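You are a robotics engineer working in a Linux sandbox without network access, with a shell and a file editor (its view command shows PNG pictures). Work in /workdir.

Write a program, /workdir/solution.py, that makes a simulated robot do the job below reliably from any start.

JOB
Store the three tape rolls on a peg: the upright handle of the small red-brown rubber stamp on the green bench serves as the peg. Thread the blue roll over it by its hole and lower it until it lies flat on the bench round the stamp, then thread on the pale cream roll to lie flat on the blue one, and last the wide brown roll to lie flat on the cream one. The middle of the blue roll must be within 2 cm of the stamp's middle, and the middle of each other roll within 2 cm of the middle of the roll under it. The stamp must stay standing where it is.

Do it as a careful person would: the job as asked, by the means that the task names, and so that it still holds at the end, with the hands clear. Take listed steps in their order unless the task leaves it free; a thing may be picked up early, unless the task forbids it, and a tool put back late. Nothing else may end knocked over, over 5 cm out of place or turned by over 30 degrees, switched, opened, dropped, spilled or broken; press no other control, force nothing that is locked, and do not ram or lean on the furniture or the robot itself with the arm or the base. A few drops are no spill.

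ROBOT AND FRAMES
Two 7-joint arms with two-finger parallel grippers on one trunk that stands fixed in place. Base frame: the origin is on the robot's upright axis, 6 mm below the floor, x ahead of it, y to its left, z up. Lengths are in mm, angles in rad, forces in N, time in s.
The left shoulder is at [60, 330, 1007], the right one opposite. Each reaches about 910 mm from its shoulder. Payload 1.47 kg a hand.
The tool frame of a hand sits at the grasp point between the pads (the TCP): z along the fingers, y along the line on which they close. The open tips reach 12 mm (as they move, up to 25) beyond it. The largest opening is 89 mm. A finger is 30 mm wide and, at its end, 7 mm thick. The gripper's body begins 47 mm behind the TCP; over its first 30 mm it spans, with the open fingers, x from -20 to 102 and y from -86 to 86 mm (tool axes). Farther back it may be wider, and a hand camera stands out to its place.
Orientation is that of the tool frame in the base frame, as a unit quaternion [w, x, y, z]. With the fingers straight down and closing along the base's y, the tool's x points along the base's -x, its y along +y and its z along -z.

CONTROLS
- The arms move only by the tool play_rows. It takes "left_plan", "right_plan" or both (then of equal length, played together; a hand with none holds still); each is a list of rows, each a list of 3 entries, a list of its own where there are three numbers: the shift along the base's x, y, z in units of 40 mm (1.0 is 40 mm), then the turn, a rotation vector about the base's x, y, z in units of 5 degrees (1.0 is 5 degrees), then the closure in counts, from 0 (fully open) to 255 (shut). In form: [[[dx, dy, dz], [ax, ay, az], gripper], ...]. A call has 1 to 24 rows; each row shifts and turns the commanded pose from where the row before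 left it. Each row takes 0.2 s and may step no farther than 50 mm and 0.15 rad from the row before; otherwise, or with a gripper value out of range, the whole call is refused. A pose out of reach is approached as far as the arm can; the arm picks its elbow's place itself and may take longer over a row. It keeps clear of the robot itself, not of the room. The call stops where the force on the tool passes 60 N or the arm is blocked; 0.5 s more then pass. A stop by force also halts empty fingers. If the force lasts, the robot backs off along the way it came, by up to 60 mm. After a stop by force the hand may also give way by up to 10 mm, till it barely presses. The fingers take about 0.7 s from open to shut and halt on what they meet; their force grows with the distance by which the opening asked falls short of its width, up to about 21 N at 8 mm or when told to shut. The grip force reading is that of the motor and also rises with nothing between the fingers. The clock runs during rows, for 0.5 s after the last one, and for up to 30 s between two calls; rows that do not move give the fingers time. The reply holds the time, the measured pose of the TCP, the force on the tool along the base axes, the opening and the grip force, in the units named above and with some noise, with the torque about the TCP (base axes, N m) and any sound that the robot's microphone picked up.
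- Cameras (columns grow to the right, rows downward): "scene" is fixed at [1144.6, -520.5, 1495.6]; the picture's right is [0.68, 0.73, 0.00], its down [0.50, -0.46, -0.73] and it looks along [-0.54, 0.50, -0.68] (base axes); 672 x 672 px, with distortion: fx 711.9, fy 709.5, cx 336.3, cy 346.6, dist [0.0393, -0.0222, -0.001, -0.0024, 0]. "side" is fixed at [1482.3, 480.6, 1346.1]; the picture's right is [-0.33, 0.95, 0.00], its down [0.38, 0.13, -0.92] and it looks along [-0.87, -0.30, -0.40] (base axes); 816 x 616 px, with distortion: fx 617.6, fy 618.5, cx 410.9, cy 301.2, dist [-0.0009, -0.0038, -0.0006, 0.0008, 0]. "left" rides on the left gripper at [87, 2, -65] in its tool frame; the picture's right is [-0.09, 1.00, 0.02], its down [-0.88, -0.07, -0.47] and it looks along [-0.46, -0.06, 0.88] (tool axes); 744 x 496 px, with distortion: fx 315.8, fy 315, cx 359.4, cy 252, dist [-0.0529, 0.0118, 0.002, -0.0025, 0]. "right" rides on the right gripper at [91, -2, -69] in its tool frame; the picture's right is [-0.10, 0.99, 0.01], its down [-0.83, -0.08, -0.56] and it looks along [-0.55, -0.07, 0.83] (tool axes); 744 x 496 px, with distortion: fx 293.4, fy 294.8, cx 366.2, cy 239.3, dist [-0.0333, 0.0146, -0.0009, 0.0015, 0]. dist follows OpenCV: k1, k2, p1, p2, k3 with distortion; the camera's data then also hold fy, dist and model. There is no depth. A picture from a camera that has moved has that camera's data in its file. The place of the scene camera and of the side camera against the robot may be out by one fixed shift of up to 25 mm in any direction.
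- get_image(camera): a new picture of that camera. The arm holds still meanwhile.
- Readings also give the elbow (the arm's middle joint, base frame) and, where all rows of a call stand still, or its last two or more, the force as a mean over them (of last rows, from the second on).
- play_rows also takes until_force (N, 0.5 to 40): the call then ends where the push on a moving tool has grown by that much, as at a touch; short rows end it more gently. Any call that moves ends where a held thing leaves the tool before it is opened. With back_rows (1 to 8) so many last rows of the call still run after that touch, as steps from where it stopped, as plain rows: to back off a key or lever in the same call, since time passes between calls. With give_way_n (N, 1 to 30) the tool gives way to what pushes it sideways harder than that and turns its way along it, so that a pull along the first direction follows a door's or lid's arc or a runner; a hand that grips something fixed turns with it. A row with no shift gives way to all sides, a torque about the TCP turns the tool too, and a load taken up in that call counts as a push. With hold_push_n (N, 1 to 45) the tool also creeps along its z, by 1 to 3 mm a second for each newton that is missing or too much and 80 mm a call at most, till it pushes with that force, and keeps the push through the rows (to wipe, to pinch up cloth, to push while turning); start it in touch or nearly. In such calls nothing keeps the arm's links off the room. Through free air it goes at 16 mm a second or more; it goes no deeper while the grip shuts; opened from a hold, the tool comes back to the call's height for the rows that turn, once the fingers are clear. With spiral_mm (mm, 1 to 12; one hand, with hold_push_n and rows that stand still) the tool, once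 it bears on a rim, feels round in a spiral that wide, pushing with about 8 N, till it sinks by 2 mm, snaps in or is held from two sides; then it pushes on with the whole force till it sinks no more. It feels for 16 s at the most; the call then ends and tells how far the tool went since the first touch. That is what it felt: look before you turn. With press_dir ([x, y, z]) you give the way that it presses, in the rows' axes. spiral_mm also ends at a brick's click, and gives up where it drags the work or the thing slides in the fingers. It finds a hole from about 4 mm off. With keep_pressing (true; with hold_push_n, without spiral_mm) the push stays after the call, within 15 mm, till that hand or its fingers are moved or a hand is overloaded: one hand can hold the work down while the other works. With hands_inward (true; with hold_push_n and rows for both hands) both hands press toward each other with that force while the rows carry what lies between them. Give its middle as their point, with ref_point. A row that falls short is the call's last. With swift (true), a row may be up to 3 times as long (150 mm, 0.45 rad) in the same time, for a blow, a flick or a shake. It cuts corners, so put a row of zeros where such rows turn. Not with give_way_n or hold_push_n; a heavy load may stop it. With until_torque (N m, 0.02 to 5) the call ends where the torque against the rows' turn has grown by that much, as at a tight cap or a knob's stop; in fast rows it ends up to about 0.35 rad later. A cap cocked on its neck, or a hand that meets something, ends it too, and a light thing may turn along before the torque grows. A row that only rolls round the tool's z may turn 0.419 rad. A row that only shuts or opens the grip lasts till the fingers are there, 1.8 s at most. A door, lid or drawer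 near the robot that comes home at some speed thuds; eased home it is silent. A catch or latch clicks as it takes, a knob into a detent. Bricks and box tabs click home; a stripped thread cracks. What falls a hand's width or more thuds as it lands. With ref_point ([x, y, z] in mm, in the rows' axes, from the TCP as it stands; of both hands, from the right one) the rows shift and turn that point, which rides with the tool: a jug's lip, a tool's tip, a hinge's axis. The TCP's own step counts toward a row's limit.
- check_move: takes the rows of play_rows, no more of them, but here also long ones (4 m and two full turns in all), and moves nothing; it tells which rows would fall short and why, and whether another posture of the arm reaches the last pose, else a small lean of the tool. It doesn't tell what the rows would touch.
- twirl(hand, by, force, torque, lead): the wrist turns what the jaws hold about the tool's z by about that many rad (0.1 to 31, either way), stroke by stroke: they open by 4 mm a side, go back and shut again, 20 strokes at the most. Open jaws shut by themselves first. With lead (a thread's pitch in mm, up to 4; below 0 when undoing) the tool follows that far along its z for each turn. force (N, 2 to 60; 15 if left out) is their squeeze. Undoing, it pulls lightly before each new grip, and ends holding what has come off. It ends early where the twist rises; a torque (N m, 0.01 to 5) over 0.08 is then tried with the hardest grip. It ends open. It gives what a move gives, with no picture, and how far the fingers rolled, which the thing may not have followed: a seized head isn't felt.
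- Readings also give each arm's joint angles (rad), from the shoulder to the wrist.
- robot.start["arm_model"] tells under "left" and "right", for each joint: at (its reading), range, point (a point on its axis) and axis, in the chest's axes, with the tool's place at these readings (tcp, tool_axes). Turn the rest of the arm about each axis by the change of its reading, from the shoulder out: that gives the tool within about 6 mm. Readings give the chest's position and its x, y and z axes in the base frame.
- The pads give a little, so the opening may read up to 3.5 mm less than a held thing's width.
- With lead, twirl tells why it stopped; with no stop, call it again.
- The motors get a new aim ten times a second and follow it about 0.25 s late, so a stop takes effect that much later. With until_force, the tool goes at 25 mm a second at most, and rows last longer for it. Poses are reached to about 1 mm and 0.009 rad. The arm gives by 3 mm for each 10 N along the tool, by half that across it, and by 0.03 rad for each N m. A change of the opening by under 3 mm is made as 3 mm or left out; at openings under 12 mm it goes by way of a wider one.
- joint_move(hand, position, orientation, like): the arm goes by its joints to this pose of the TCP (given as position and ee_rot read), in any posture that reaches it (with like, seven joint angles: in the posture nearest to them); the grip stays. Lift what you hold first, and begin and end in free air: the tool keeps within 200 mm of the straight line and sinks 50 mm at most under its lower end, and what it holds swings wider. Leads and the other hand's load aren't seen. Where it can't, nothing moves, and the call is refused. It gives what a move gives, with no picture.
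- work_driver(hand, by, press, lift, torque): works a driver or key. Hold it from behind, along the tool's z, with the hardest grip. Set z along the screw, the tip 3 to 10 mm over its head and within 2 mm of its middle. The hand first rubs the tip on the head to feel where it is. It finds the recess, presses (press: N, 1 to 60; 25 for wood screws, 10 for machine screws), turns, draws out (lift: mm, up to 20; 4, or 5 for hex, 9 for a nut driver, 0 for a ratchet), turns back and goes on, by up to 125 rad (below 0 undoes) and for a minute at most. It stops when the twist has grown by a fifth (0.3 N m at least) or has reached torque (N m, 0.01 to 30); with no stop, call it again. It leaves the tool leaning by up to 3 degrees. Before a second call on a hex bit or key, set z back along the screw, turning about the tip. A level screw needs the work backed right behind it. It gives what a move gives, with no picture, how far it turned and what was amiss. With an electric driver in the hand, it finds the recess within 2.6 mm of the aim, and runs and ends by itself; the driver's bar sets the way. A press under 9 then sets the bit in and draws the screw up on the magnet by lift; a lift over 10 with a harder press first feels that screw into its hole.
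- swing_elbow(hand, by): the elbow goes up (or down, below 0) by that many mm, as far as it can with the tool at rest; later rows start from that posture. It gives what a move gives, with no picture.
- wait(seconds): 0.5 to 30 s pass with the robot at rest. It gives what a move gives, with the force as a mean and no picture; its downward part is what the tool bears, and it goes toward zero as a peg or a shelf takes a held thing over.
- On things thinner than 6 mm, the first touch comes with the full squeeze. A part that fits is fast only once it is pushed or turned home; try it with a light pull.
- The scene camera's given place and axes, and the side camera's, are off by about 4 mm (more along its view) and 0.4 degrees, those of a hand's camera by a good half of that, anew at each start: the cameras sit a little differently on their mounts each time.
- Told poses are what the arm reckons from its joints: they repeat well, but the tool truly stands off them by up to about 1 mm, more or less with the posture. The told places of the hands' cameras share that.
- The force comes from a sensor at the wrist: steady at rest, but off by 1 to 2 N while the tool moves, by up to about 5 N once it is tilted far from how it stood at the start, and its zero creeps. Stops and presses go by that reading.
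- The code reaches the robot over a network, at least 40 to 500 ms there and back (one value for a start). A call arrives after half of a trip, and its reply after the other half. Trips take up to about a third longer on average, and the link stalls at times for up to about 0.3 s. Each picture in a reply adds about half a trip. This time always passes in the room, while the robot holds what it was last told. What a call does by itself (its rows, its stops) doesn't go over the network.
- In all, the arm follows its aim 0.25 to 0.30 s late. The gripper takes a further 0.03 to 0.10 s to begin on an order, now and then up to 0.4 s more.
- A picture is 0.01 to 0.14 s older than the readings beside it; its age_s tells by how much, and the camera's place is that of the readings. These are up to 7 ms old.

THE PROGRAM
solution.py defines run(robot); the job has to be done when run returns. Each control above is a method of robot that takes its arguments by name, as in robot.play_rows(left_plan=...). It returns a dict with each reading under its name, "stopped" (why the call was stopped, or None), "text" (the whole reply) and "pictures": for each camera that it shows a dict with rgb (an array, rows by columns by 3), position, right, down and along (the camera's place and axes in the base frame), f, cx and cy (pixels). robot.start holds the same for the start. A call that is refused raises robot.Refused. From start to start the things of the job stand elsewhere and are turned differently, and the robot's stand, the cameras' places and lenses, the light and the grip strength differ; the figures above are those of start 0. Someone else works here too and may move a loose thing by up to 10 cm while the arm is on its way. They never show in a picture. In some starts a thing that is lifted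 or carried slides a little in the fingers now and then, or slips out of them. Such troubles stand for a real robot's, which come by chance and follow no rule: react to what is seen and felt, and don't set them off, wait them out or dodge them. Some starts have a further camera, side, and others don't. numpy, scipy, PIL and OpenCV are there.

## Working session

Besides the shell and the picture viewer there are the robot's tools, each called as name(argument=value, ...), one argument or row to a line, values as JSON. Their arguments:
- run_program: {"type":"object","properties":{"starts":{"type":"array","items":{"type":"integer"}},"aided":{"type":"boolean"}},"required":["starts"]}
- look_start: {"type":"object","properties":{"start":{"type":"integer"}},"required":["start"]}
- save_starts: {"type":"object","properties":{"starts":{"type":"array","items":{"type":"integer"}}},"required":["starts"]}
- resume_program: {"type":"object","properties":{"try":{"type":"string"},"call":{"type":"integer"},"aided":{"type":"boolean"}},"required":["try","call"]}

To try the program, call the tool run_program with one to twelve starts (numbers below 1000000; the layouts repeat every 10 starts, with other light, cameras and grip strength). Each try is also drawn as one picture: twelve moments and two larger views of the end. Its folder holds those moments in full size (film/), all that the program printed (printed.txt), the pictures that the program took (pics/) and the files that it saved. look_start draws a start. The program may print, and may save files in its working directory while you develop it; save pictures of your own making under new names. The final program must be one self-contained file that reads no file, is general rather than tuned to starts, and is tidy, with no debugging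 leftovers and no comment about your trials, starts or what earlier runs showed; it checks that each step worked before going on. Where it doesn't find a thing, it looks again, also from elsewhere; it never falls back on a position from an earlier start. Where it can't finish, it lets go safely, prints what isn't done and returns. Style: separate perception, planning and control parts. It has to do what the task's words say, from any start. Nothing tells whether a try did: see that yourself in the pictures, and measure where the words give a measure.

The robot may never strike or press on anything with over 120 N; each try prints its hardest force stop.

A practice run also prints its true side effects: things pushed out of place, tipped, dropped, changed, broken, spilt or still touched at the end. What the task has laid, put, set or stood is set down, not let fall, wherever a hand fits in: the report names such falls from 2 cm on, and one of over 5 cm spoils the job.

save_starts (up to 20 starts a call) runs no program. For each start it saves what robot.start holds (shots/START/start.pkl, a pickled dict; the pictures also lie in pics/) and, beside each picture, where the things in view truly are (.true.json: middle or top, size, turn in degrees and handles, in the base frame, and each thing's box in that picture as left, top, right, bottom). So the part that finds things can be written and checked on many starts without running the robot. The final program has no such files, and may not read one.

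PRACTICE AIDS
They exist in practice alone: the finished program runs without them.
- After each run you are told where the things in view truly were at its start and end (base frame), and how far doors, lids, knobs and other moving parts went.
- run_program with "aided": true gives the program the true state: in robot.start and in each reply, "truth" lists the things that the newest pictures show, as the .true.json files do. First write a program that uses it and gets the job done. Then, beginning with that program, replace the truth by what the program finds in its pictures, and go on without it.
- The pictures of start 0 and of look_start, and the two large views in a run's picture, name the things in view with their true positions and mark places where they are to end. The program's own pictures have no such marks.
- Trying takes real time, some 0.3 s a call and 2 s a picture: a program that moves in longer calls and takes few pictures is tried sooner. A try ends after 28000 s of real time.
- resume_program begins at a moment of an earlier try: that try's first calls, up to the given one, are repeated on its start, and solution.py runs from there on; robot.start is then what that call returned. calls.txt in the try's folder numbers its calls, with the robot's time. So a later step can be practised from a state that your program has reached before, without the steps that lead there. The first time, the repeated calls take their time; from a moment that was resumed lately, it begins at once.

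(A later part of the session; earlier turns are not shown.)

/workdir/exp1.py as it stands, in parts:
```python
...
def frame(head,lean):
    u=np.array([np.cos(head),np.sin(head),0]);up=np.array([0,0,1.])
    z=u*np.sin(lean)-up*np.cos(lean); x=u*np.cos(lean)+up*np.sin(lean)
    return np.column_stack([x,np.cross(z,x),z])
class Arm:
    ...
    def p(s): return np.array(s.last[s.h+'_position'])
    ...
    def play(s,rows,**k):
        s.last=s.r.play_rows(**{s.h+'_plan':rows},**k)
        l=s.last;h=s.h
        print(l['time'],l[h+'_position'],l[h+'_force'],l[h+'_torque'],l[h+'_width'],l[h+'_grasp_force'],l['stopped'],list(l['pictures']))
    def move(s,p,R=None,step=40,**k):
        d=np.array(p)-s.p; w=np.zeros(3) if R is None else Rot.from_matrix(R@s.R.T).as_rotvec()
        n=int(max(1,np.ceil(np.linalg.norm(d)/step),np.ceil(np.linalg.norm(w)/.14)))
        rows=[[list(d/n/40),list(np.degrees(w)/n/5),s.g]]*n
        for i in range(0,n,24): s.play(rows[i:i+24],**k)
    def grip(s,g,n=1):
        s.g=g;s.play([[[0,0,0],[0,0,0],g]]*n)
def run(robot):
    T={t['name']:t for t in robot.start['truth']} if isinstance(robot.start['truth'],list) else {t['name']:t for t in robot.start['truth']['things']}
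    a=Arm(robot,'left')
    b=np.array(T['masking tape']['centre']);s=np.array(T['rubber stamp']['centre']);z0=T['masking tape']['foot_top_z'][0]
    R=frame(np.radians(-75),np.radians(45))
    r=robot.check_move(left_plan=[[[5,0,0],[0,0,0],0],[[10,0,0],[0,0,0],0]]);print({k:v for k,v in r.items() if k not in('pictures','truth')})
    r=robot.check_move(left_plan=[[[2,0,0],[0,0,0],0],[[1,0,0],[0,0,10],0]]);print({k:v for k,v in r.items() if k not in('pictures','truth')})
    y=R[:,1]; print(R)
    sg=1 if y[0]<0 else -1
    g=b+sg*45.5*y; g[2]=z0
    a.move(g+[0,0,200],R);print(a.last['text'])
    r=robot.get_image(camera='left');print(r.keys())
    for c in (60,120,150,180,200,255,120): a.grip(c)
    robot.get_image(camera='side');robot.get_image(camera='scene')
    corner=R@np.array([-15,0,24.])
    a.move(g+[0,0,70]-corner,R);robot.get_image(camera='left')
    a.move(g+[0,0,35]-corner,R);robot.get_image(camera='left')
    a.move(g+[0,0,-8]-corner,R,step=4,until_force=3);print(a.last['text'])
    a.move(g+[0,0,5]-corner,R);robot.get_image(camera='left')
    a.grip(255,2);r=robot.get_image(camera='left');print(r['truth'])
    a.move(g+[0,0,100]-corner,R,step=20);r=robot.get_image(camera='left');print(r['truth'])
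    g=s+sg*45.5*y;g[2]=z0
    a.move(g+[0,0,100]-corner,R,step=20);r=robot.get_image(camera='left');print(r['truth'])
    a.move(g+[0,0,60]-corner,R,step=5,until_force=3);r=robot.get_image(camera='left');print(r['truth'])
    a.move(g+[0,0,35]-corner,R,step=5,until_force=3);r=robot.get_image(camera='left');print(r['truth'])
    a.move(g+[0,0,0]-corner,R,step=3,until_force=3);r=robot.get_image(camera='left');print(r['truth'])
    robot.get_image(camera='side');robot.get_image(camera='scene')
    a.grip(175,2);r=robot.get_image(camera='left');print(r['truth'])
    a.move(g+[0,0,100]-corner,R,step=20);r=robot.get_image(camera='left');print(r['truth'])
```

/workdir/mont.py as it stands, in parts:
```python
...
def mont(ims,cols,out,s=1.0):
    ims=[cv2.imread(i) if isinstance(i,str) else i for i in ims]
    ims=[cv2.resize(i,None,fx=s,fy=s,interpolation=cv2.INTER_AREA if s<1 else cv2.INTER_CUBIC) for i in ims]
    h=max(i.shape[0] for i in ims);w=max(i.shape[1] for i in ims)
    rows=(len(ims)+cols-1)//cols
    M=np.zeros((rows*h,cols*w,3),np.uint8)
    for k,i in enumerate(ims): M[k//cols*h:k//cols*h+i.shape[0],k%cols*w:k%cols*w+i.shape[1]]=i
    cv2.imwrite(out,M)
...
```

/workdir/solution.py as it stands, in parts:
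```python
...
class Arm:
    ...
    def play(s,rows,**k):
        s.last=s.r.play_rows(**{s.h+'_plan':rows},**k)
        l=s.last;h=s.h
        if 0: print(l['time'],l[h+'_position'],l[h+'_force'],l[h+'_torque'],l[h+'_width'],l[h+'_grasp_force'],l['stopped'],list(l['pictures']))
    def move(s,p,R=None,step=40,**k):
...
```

View /workdir/runs/002_start0/film.png

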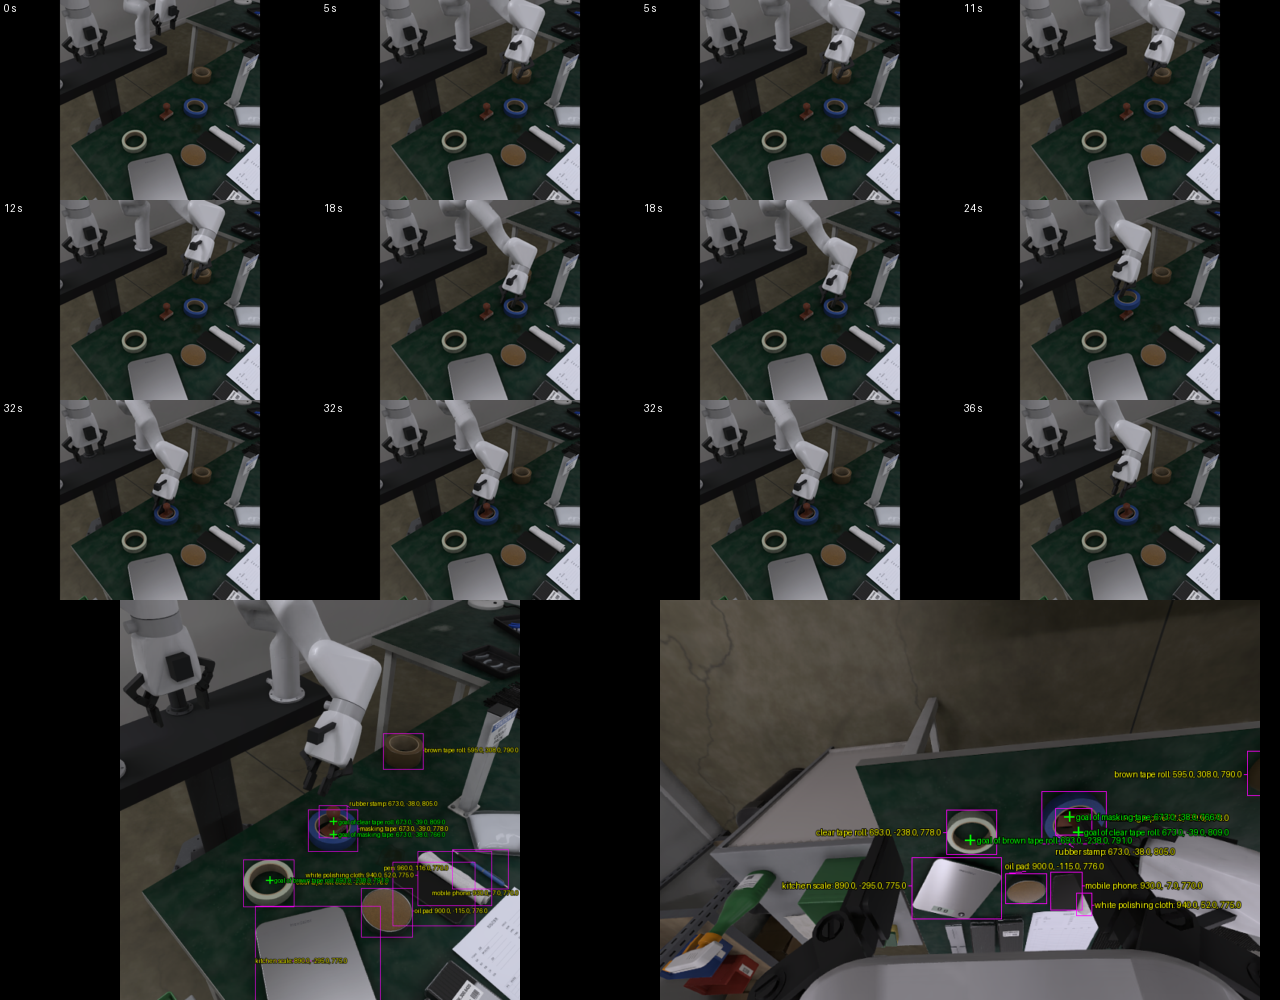

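View /workdir/v/a.png

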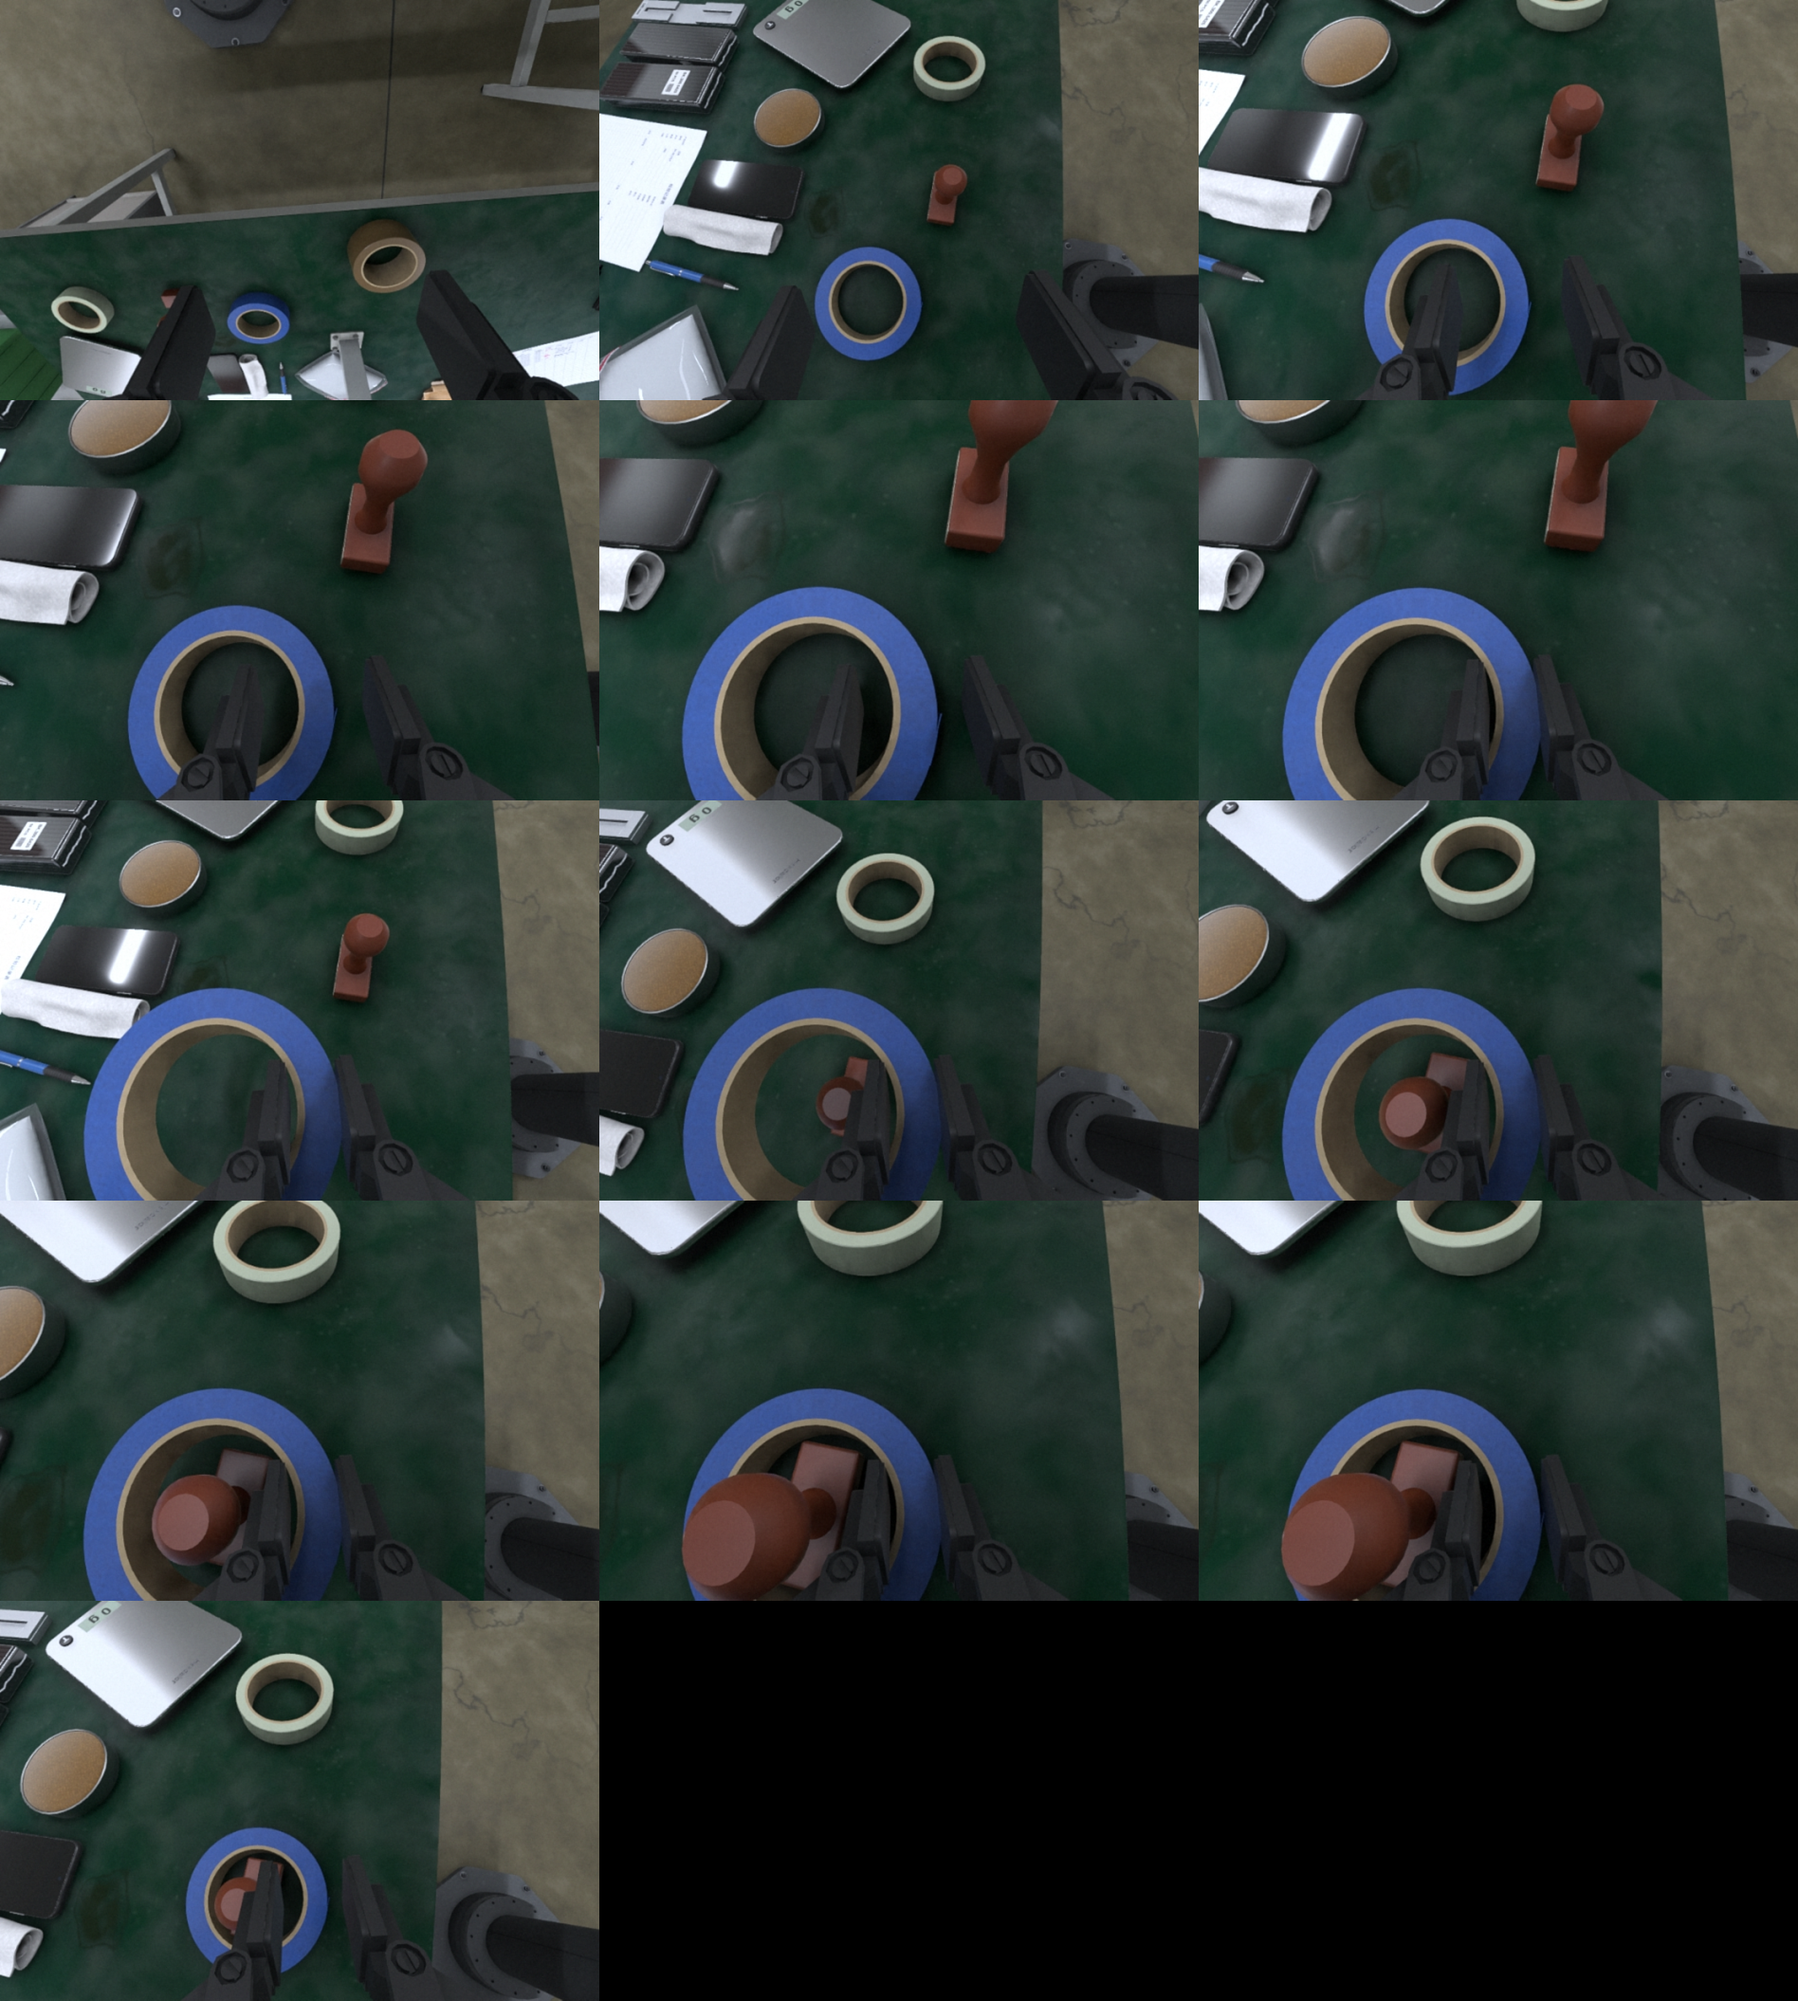

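```bash
cd /workdir; cp solution.py exp1.py; python3 - <<'E'
import pickle,numpy as np,json
from scipy.spatial.transform import Rotation as Rot
np.set_printoptions(precision=2,suppress=True,linewidth=200)
for i in range(0,20):
    s=pickle.load(open(f'shots/{i}/start.pkl','rb'))
    o=[]
    for h in('left','right'):
        R=Rot.from_quat(s[h+'_ee_rot'],scalar_first=True).as_matrix();p=s['pictures'][h]
        a=R.T@p['along']
        o+=[np.round(R.T@(p['position']-s[h+'_position'])),round(np.degrees(np.arctan2(-a[0],a[2]))),round(p['f']),s[h+'_joint angles'][4],s[h+'_joint angles'][6]]
    print(i,*o)
E
python3 - <<'E'
src=open('/workdir/exp1.py').read().split('def run')[0].replace("        print(l['time']","        if 0: print(l['time']")
src+='''
def run(robot):
    def st(r): 
        t=[t for t in r['truth'] if t['name']=='rubber stamp'][0]; return np.array(t['centre']),t['tilt'],t['yaw']
    a=Arm(robot,'right');a.g=175
    s,_,_=st(robot.start);z0=s[2]-39
    robot.play_rows(left_plan=[[[0,1,0],[0,0,0],0]]*4)
    for lean,head in ((45,80),(52,80),(45,55)):
      R=frame(np.radians(head),np.radians(lean));y=R[:,1];sg=1 if y[0]<0 else -1
      u=np.array([np.cos(np.radians(head)),np.sin(np.radians(head)),0])
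      corner=R@np.array([-15,0,24.])
      def home(h):
          g=s+sg*45*y;g[2]=z0+h;return g-corner
      a.move(home(150),R);a.grip(175)
      for h in (45,30,17,5):
        for name,d in (('in',-sg*y),('fwd',u)):
          if name=='fwd' and h>20: continue
          a.move(home(h),R,step=10);a.grip(175);a.move(home(h),R);a.grip(175)
          s0=st(a.last);p0=a.p
          for k in range(14):
            a.play([[list(d*1.5/40),[0,0,0],175]])
            s1=st(a.last)
            if np.linalg.norm(s1[0]-s0[0])>0.5 or s1[1]!=s0[1] or s1[2]!=s0[2]: break
          print(lean,head,h,name,round((a.p-p0)@d,1),s0,s1,a.last['right_force'])
          a.move(home(h),R,step=5);s=st(a.last)[0]
      a.move(home(150),R)
'''
open('/workdir/solution.py','w').write(src)
E
```

```text
0 [ 87.   2. -66.] 28 316 -0.307 -2.499 [ 92.  -3. -69.] 34 293 -0.51 -2.41
1 [ 87.  -4. -66.] 33 302 -0.426 -2.353 [ 88.  -0. -69.] 29 343 -0.168 -2.429
2 [ 93.   3. -72.] 32 318 -0.047 -2.468 [ 89.   3. -66.] 36 286 -0.316 -2.541
3 [ 84.  -2. -67.] 27 277 -0.136 -2.503 [ 88.   2. -70.] 31 277 -0.223 -2.431
4 [ 90.   1. -71.] 28 284 -0.265 -2.506 [ 91.   0. -67.] 33 284 -0.22 -2.555
5 [ 86.  -2. -67.] 31 282 -0.059 -2.513 [ 92.  -5. -67.] 30 332 -0.621 -2.421
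6 [ 85.   4. -68.] 30 267 -0.077 -2.475 [ 86.  -6. -69.] 30 296 -0.351 -2.539
7 [ 86.  -1. -68.] 33 281 -0.061 -2.621 [ 89.   0. -68.] 31 312 -0.663 -2.519
8 [ 85.   2. -67.] 35 268 0.002 -2.587 [ 94.   1. -69.] 28 349 -0.206 -2.409
9 [ 84.   2. -67.] 36 314 -0.058 -2.515 [ 85.  -4. -65.] 30 272 -0.361 -2.538
10 [ 94.  -3. -70.] 28 272 -0.112 -2.625 [ 90.  -4. -69.] 35 276 -0.126 -2.442
11 [ 87.  -1. -71.] 31 260 -0.597 -2.269 [ 87.  -6. -66.] 32 325 -0.042 -2.616
12 [ 89.   1. -68.] 30 293 -0.063 -2.517 [ 94.  -6. -67.] 35 302 -0.52 -2.316
13 [ 88.   1. -71.] 30 306 -0.309 -2.506 [ 88.   0. -70.] 34 276 -0.22 -2.553
14 [ 90.   4. -66.] 35 257 -0.089 -2.627 [ 90.  -3. -70.] 28 331 -0.195 -2.423
15 [ 90.   2. -69.] 31 321 -0.073 -2.599 [ 84.   2. -66.] 34 338 -0.267 -2.545
16 [ 93.   2. -71.] 30 310 -0.113 -2.625 [ 85.   3. -66.] 26 321 -0.354 -2.539
17 [ 90.   1. -67.] 28 334 -0.08 -2.466 [ 87.  -2. -65.] 32 301 -0.316 -2.541
18 [ 90.   1. -70.] 33 320 -0.056 -2.515 [ 92.   4. -65.] 33 316 -0.63 -2.417
19 [ 86.   2. -66.] 29 255 -0.089 -2.468 [ 92.   1. -66.] 31 307 -0.209 -2.424
```

run_program(
  starts=[0],
  aided=true,
)

```text
start 0: the program ran to its end; ended at 149 s after 157 calls; force stops 0; side effects: none; picture: runs/003_start0/film.png
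truly, at the start (base frame, mm): masking tape middle [735.0, 94.0, 778.0], turned -80.0 degrees; bench back top [649.0, 161.0, 766.0], turned 90.0 degrees; clear tape roll middle [693.0, -238.0, 778.0], turned 129.0 degrees; brown tape roll middle [595.0, 308.0, 790.0], turned 74.0 degrees; rubber stamp middle [673.0, -38.0, 805.0], turned 90.0 degrees
truly, at the end (base frame, mm): masking tape middle [735.0, 94.0, 778.0], turned -80.0 degrees; bench back top [649.0, 161.0, 766.0], turned 90.0 degrees; clear tape roll middle [693.0, -238.0, 778.0], turned 129.0 degrees; brown tape roll middle [595.0, 308.0, 790.0], turned 74.0 degrees; rubber stamp middle [675.0, -37.0, 805.0], turned 86.0 degrees; oil pad middle [900.0, -115.0, 776.0], turned 80.0 degrees; mobile phone middle [930.0, -7.0, 770.0], turned 94.0 degrees; white polishing cloth middle [940.0, 52.0, 775.0], its own corners [[1017.0, 62.0, 774.0], [870.0, 60.0, 776.0], [864.0, 70.0, 778.0], [1010.0, 70.0, 772.0]], 31% lying open; pen middle [960.0, 116.0, 770.0], turned 178.0 degrees; kitchen scale middle [890.0, -295.0, 775.0], turned 63.0 degrees; zip bag middle [956.0, 251.0, 782.0]
truly, parts that move: kitchen scale tare button slides from 0 (shut) to 2 (open) mm: -0 at the start, -0 to -0 on the way, -0 at the end
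45 80 45 in 3.4 (array([673., -38., 805.]), 0, 90.0) (array([674., -38., 805.]), 2, 90.0) [-1.4, 0.4, -1.0]
45 80 30 in 0.8 (array([673., -38., 805.]), 0, 90.0) (array([673., -38., 805.]), 1, 90.0) [-1.3, 0.4, -0.9]
45 80 17 in 3.9 (array([673., -38., 805.]), 0, 90.0) (array([673., -38., 805.]), 1, 90.0) [-1.2, 0.3, -0.9]
45 80 17 fwd 5.3 (array([673., -38., 805.]), 0, 90.0) (array([673., -38., 805.]), 1, 90.0) [-1.1, -0.1, -0.9]
45 80 5 in 2.4 (array([672., -38., 805.]), 0, 90.0) (array([673., -37., 805.]), 0, 90.0) [-2.7, 0.0, 0.0]
45 80 5 fwd 5.7 (array([673., -37., 805.]), 0, 90.0) (array([673., -37., 805.]), 0, 89.0) [-1.2, -0.1, -1.1]
52 80 45 in 2.7 (array([673., -37., 805.]), 0, 89.0) (array([674., -37., 805.]), 1, 89.0) [-1.5, 0.3, -1.2]
52 80 30 in 2.7 (array([673., -37., 805.]), 0, 89.0) (array([673., -37., 805.]), 1, 89.0) [-1.4, 0.4, -1.3]
52 80 17 in 7.2 (array([673., -37., 805.]), 0, 89.0) (array([673., -37., 805.]), 1, 89.0) [-1.4, 0.5, -1.5]
52 80 17 fwd 12.8 (array([673., -37., 805.]), 0, 89.0) (array([675., -37., 805.]), 3, 89.0) [-1.4, 0.0, -1.3]
52 80 5 in 2.4 (array([673., -37., 805.]), 0, 89.0) (array([674., -37., 805.]), 1, 88.0) [-2.4, 0.5, -0.5]
52 80 5 fwd 15.2 (array([674., -37., 805.]), 0, 88.0) (array([675., -37., 805.]), 2, 87.0) [-1.3, 0.2, -1.1]
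45 55 45 in 0.9 (array([674., -37., 805.]), 0, 87.0) (array([674., -37., 805.]), 1, 87.0) [-1.2, 0.1, -0.8]
45 55 30 in 2.3 (array([674., -37., 805.]), 0, 87.0) (array([674., -37., 805.]), 1, 87.0) [-1.3, 0.4, -1.0]
45 55 17 in 4.8 (array([674., -37., 805.]), 0, 87.0) (array([675., -37., 805.]), 2, 87.0) [-1.4, 0.3, -1.1]
45 55 17 fwd 4.3 (array([674., -37., 805.]), 0, 87.0) (array([674., -37., 805.]), 1, 87.0) [-1.3, 0.3, -0.9]
45 55 5 in 4.8 (array([674., -37., 805.]), 0, 87.0) (array([675., -37., 805.]), 1, 87.0) [-5.3, 2.2, 4.1]
45 55 5 fwd 0.3 (array([674., -37., 805.]), 0, 87.0) (array([675., -37., 805.]), 0, 87.0) [-4.8, -2.4, 8.1]
```

save_starts(
  starts=[20,21,22,23,24,25,26,27,28,29,30,31,32,33,34,35,36,37,38,39],
)

```text
shots/20: start.pkl, pics/000_scene.true.json, pics/000_right.true.json, pics/000_left.true.json, pics/000_side.true.json
shots/21: start.pkl, pics/000_scene.true.json, pics/000_right.true.json, pics/000_left.true.json, pics/000_side.true.json
shots/22: start.pkl, pics/000_scene.true.json, pics/000_right.true.json, pics/000_left.true.json, pics/000_side.true.json
shots/23: start.pkl, pics/000_scene.true.json, pics/000_right.true.json, pics/000_left.true.json, pics/000_side.true.json
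shots/24: start.pkl, pics/000_scene.true.json, pics/000_right.true.json, pics/000_left.true.json, pics/000_side.true.json
shots/25: start.pkl, pics/000_scene.true.json, pics/000_right.true.json, pics/000_left.true.json, pics/000_side.true.json
shots/26: start.pkl, pics/000_scene.true.json, pics/000_right.true.json, pics/000_left.true.json, pics/000_side.true.json
shots/27: start.pkl, pics/000_scene.true.json, pics/000_right.true.json, pics/000_left.true.json, pics/000_side.true.json
shots/28: start.pkl, pics/000_scene.true.json, pics/000_right.true.json, pics/000_left.true.json, pics/000_side.true.json
shots/29: start.pkl, pics/000_scene.true.json, pics/000_right.true.json, pics/000_left.true.json, pics/000_side.true.json
shots/30: start.pkl, pics/000_scene.true.json, pics/000_right.true.json, pics/000_left.true.json, pics/000_side.true.json
shots/31: start.pkl, pics/000_scene.true.json, pics/000_right.true.json, pics/000_left.true.json, pics/000_side.true.json
shots/32: start.pkl, pics/000_scene.true.json, pics/000_right.true.json, pics/000_left.true.json, pics/000_side.true.json
shots/33: start.pkl, pics/000_scene.true.json, pics/000_right.true.json, pics/000_left.true.json, pics/000_side.true.json
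shots/34: start.pkl, pics/000_scene.true.json, pics/000_right.true.json, pics/000_left.true.json, pics/000_side.true.json
shots/35: start.pkl, pics/000_scene.true.json, pics/000_right.true.json, pics/000_left.true.json, pics/000_side.true.json
shots/36: start.pkl, pics/000_scene.true.json, pics/000_right.true.json, pics/000_left.true.json, pics/000_side.true.json
shots/37: start.pkl, pics/000_scene.true.json, pics/000_right.true.json, pics/000_left.true.json, pics/000_side.true.json
shots/38: start.pkl, pics/000_scene.true.json, pics/000_right.true.json, pics/000_left.true.json, pics/000_side.true.json
shots/39: start.pkl, pics/000_scene.true.json, pics/000_right.true.json, pics/000_left.true.json, pics/000_side.true.json
```

```bash
cd /workdir; cat > geo.py <<'E'
import numpy as np,cv2,json,glob
from scipy.optimize import least_squares
np.set_printoptions(precision=2,suppress=True,linewidth=200)
class V:
    def __init__(s,f):
        p=json.load(open(f[:-4]+'.json'));s.im=cv2.imread(f)[...,::-1].astype(np.float32)
        s.p=np.array(p['position']);s.R=np.array([p['right'],p['down'],p['along']]);s.K=np.array([[p['f'],0,p['cx']],[0,p['fy'],p['cy']],[0,0,1]]);s.d=np.array(p['dist'],float)
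    def proj(s,P): return cv2.projectPoints(((np.reshape(P,(-1,3))-s.p)@s.R.T),np.zeros(3),np.zeros(3),s.K,s.d)[0][:,0]
    def rays(s,px):
        n=cv2.undistortPoints(np.array(px,float).reshape(-1,1,2),s.K,s.d)[:,0];return np.c_[n,np.ones(len(n))]@s.R
    def samp(s,P):
        px=s.proj(P).reshape(P.shape[:-1]+(2,)).astype(np.float32);return cv2.remap(s.im,px[...,0],px[...,1],cv2.INTER_CUBIC)
if __name__=='__main__':
    from mont import mont
    ims=[]
    g=np.arange(-60,60,.25);A,B=np.meshgrid(g,g)
    def grid(im):
        im=np.clip(im*1.7,0,255).astype(np.uint8)[...,::-1].copy()
        for k in range(0,480,40): im[k,::4]=255;im[::4,k]=255
        return im
    v=V('shots/15/pics/000_side.png');d=np.array([604,-103,0])-v.p;d[2]=0;d/=np.linalg.norm(d);t=np.cross(d,[0,0,1])
    ims.append(grid(v.samp(np.array([604,-103,757+40])+A[...,None]*t-B[...,None]*[0,0,1])))
    v=V('runs/002_start0/pics/019_left.png');d=np.array([673,-38,0])-v.p;d[2]=0;d/=np.linalg.norm(d);t=np.cross(d,[0,0,1])
    ims.append(grid(v.samp(np.stack([673+A,-38+B,766+22+0*A],-1))))
    ims.append(grid(v.samp(np.stack([673+A,-7+0*B,766+40-B],-1))))
    ims.append(grid(v.samp(np.stack([735+A,94+B,791+0*A],-1))))
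    mont(ims,4,'v/a.png')
    import pickle
    S={}
    for i in range(40):
        for c in('scene','side','left','right'):
            try: v=V(f'shots/{i}/pics/000_{c}.png')
            except FileNotFoundError: print('no',i,c);continue
            for t in json.load(open(f'shots/{i}/pics/000_{c}.true.json'))['things']:
                if 'box' not in t or not('tape' in t['name'] or 'stamp' in t['name']): continue
                a=np.linspace(0,6.28,40);r=(t['size'][1]/2+41)/2;z=t['foot_top_z'][1]
                if 'stamp' in t['name']: r=9;z-=14
                P=np.c_[t['centre'][0]+r*np.cos(a),t['centre'][1]+r*np.sin(a),z+0*a]
                col=np.median(v.samp(P[None])[0],0)+4
                if col.max()>50: S.setdefault(t['name'],[]).append([np.log(col[0]/col[1]),np.log(col[2]/col[1]),col.mean(),*t['size']])
    for k,x in S.items(): print(k,len(x));print(np.percentile(x,[0,3,10,50,90,97,100],axis=0).T)
    v=V('shots/0/pics/000_scene.png');r=v.rays([[578,350]])[0];p=v.p+r*(768-v.p[2])/r[2];print(p);r=v.rays([[637,183]])[0];print(v.p+r*(p[0]-v.p[0])/r[0])
E
python3 geo.py
```

```text
masking tape 134
[[ -0.52  -0.49  -0.43  -0.26  -0.05   0.12   0.28]
 [ -0.03   0.06   0.14   0.38   0.51   0.56   0.62]
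 [ 36.44  38.93  47.66  79.98 112.33 122.13 132.46]
 [112.   112.   112.   112.   112.   112.   112.  ]
 [112.   112.   112.   112.   112.   112.   112.  ]
 [ 25.    25.    25.    25.    25.    25.    25.  ]]
clear tape roll 155
[[ -0.21  -0.13  -0.09  -0.02   0.06   0.1    0.12]
 [ -0.37  -0.29  -0.25  -0.16  -0.09  -0.06   0.  ]
 [ 44.39  49.49  57.58 129.67 192.62 202.88 242.41]
 [100.   100.   100.   100.   100.   100.   100.  ]
 [ 98.    98.    98.    98.    98.    98.    98.  ]
 [ 24.    24.    24.    24.    24.    24.    24.  ]]
brown tape roll 136
[[ -0.14  -0.03   0.03   0.14   0.22   0.25   0.3 ]
 [ -0.53  -0.45  -0.4   -0.27  -0.12  -0.08   0.04]
 [ 38.67  42.28  46.24  79.84 124.06 168.19 188.52]
 [104.   104.   104.   104.   104.   104.   104.  ]
 [101.   101.   101.   101.   101.   101.   101.  ]
 [ 48.    48.    48.    48.    48.    48.    48.  ]]
rubber stamp 104
[[-0.26  0.38  0.45  0.56  0.67  0.74  0.76]
 [-0.88 -0.71 -0.59 -0.38 -0.21 -0.11  0.62]
 [28.43 32.52 34.82 49.92 64.43 71.04 88.58]
 [62.   62.   62.   62.   62.   62.   62.  ]
 [32.   32.   32.   32.   32.   32.   32.  ]
 [78.   78.   78.   78.   78.   78.   78.  ]]
[820.68 273.79 768.  ]
[ 820.68  290.17 1041.66]
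```

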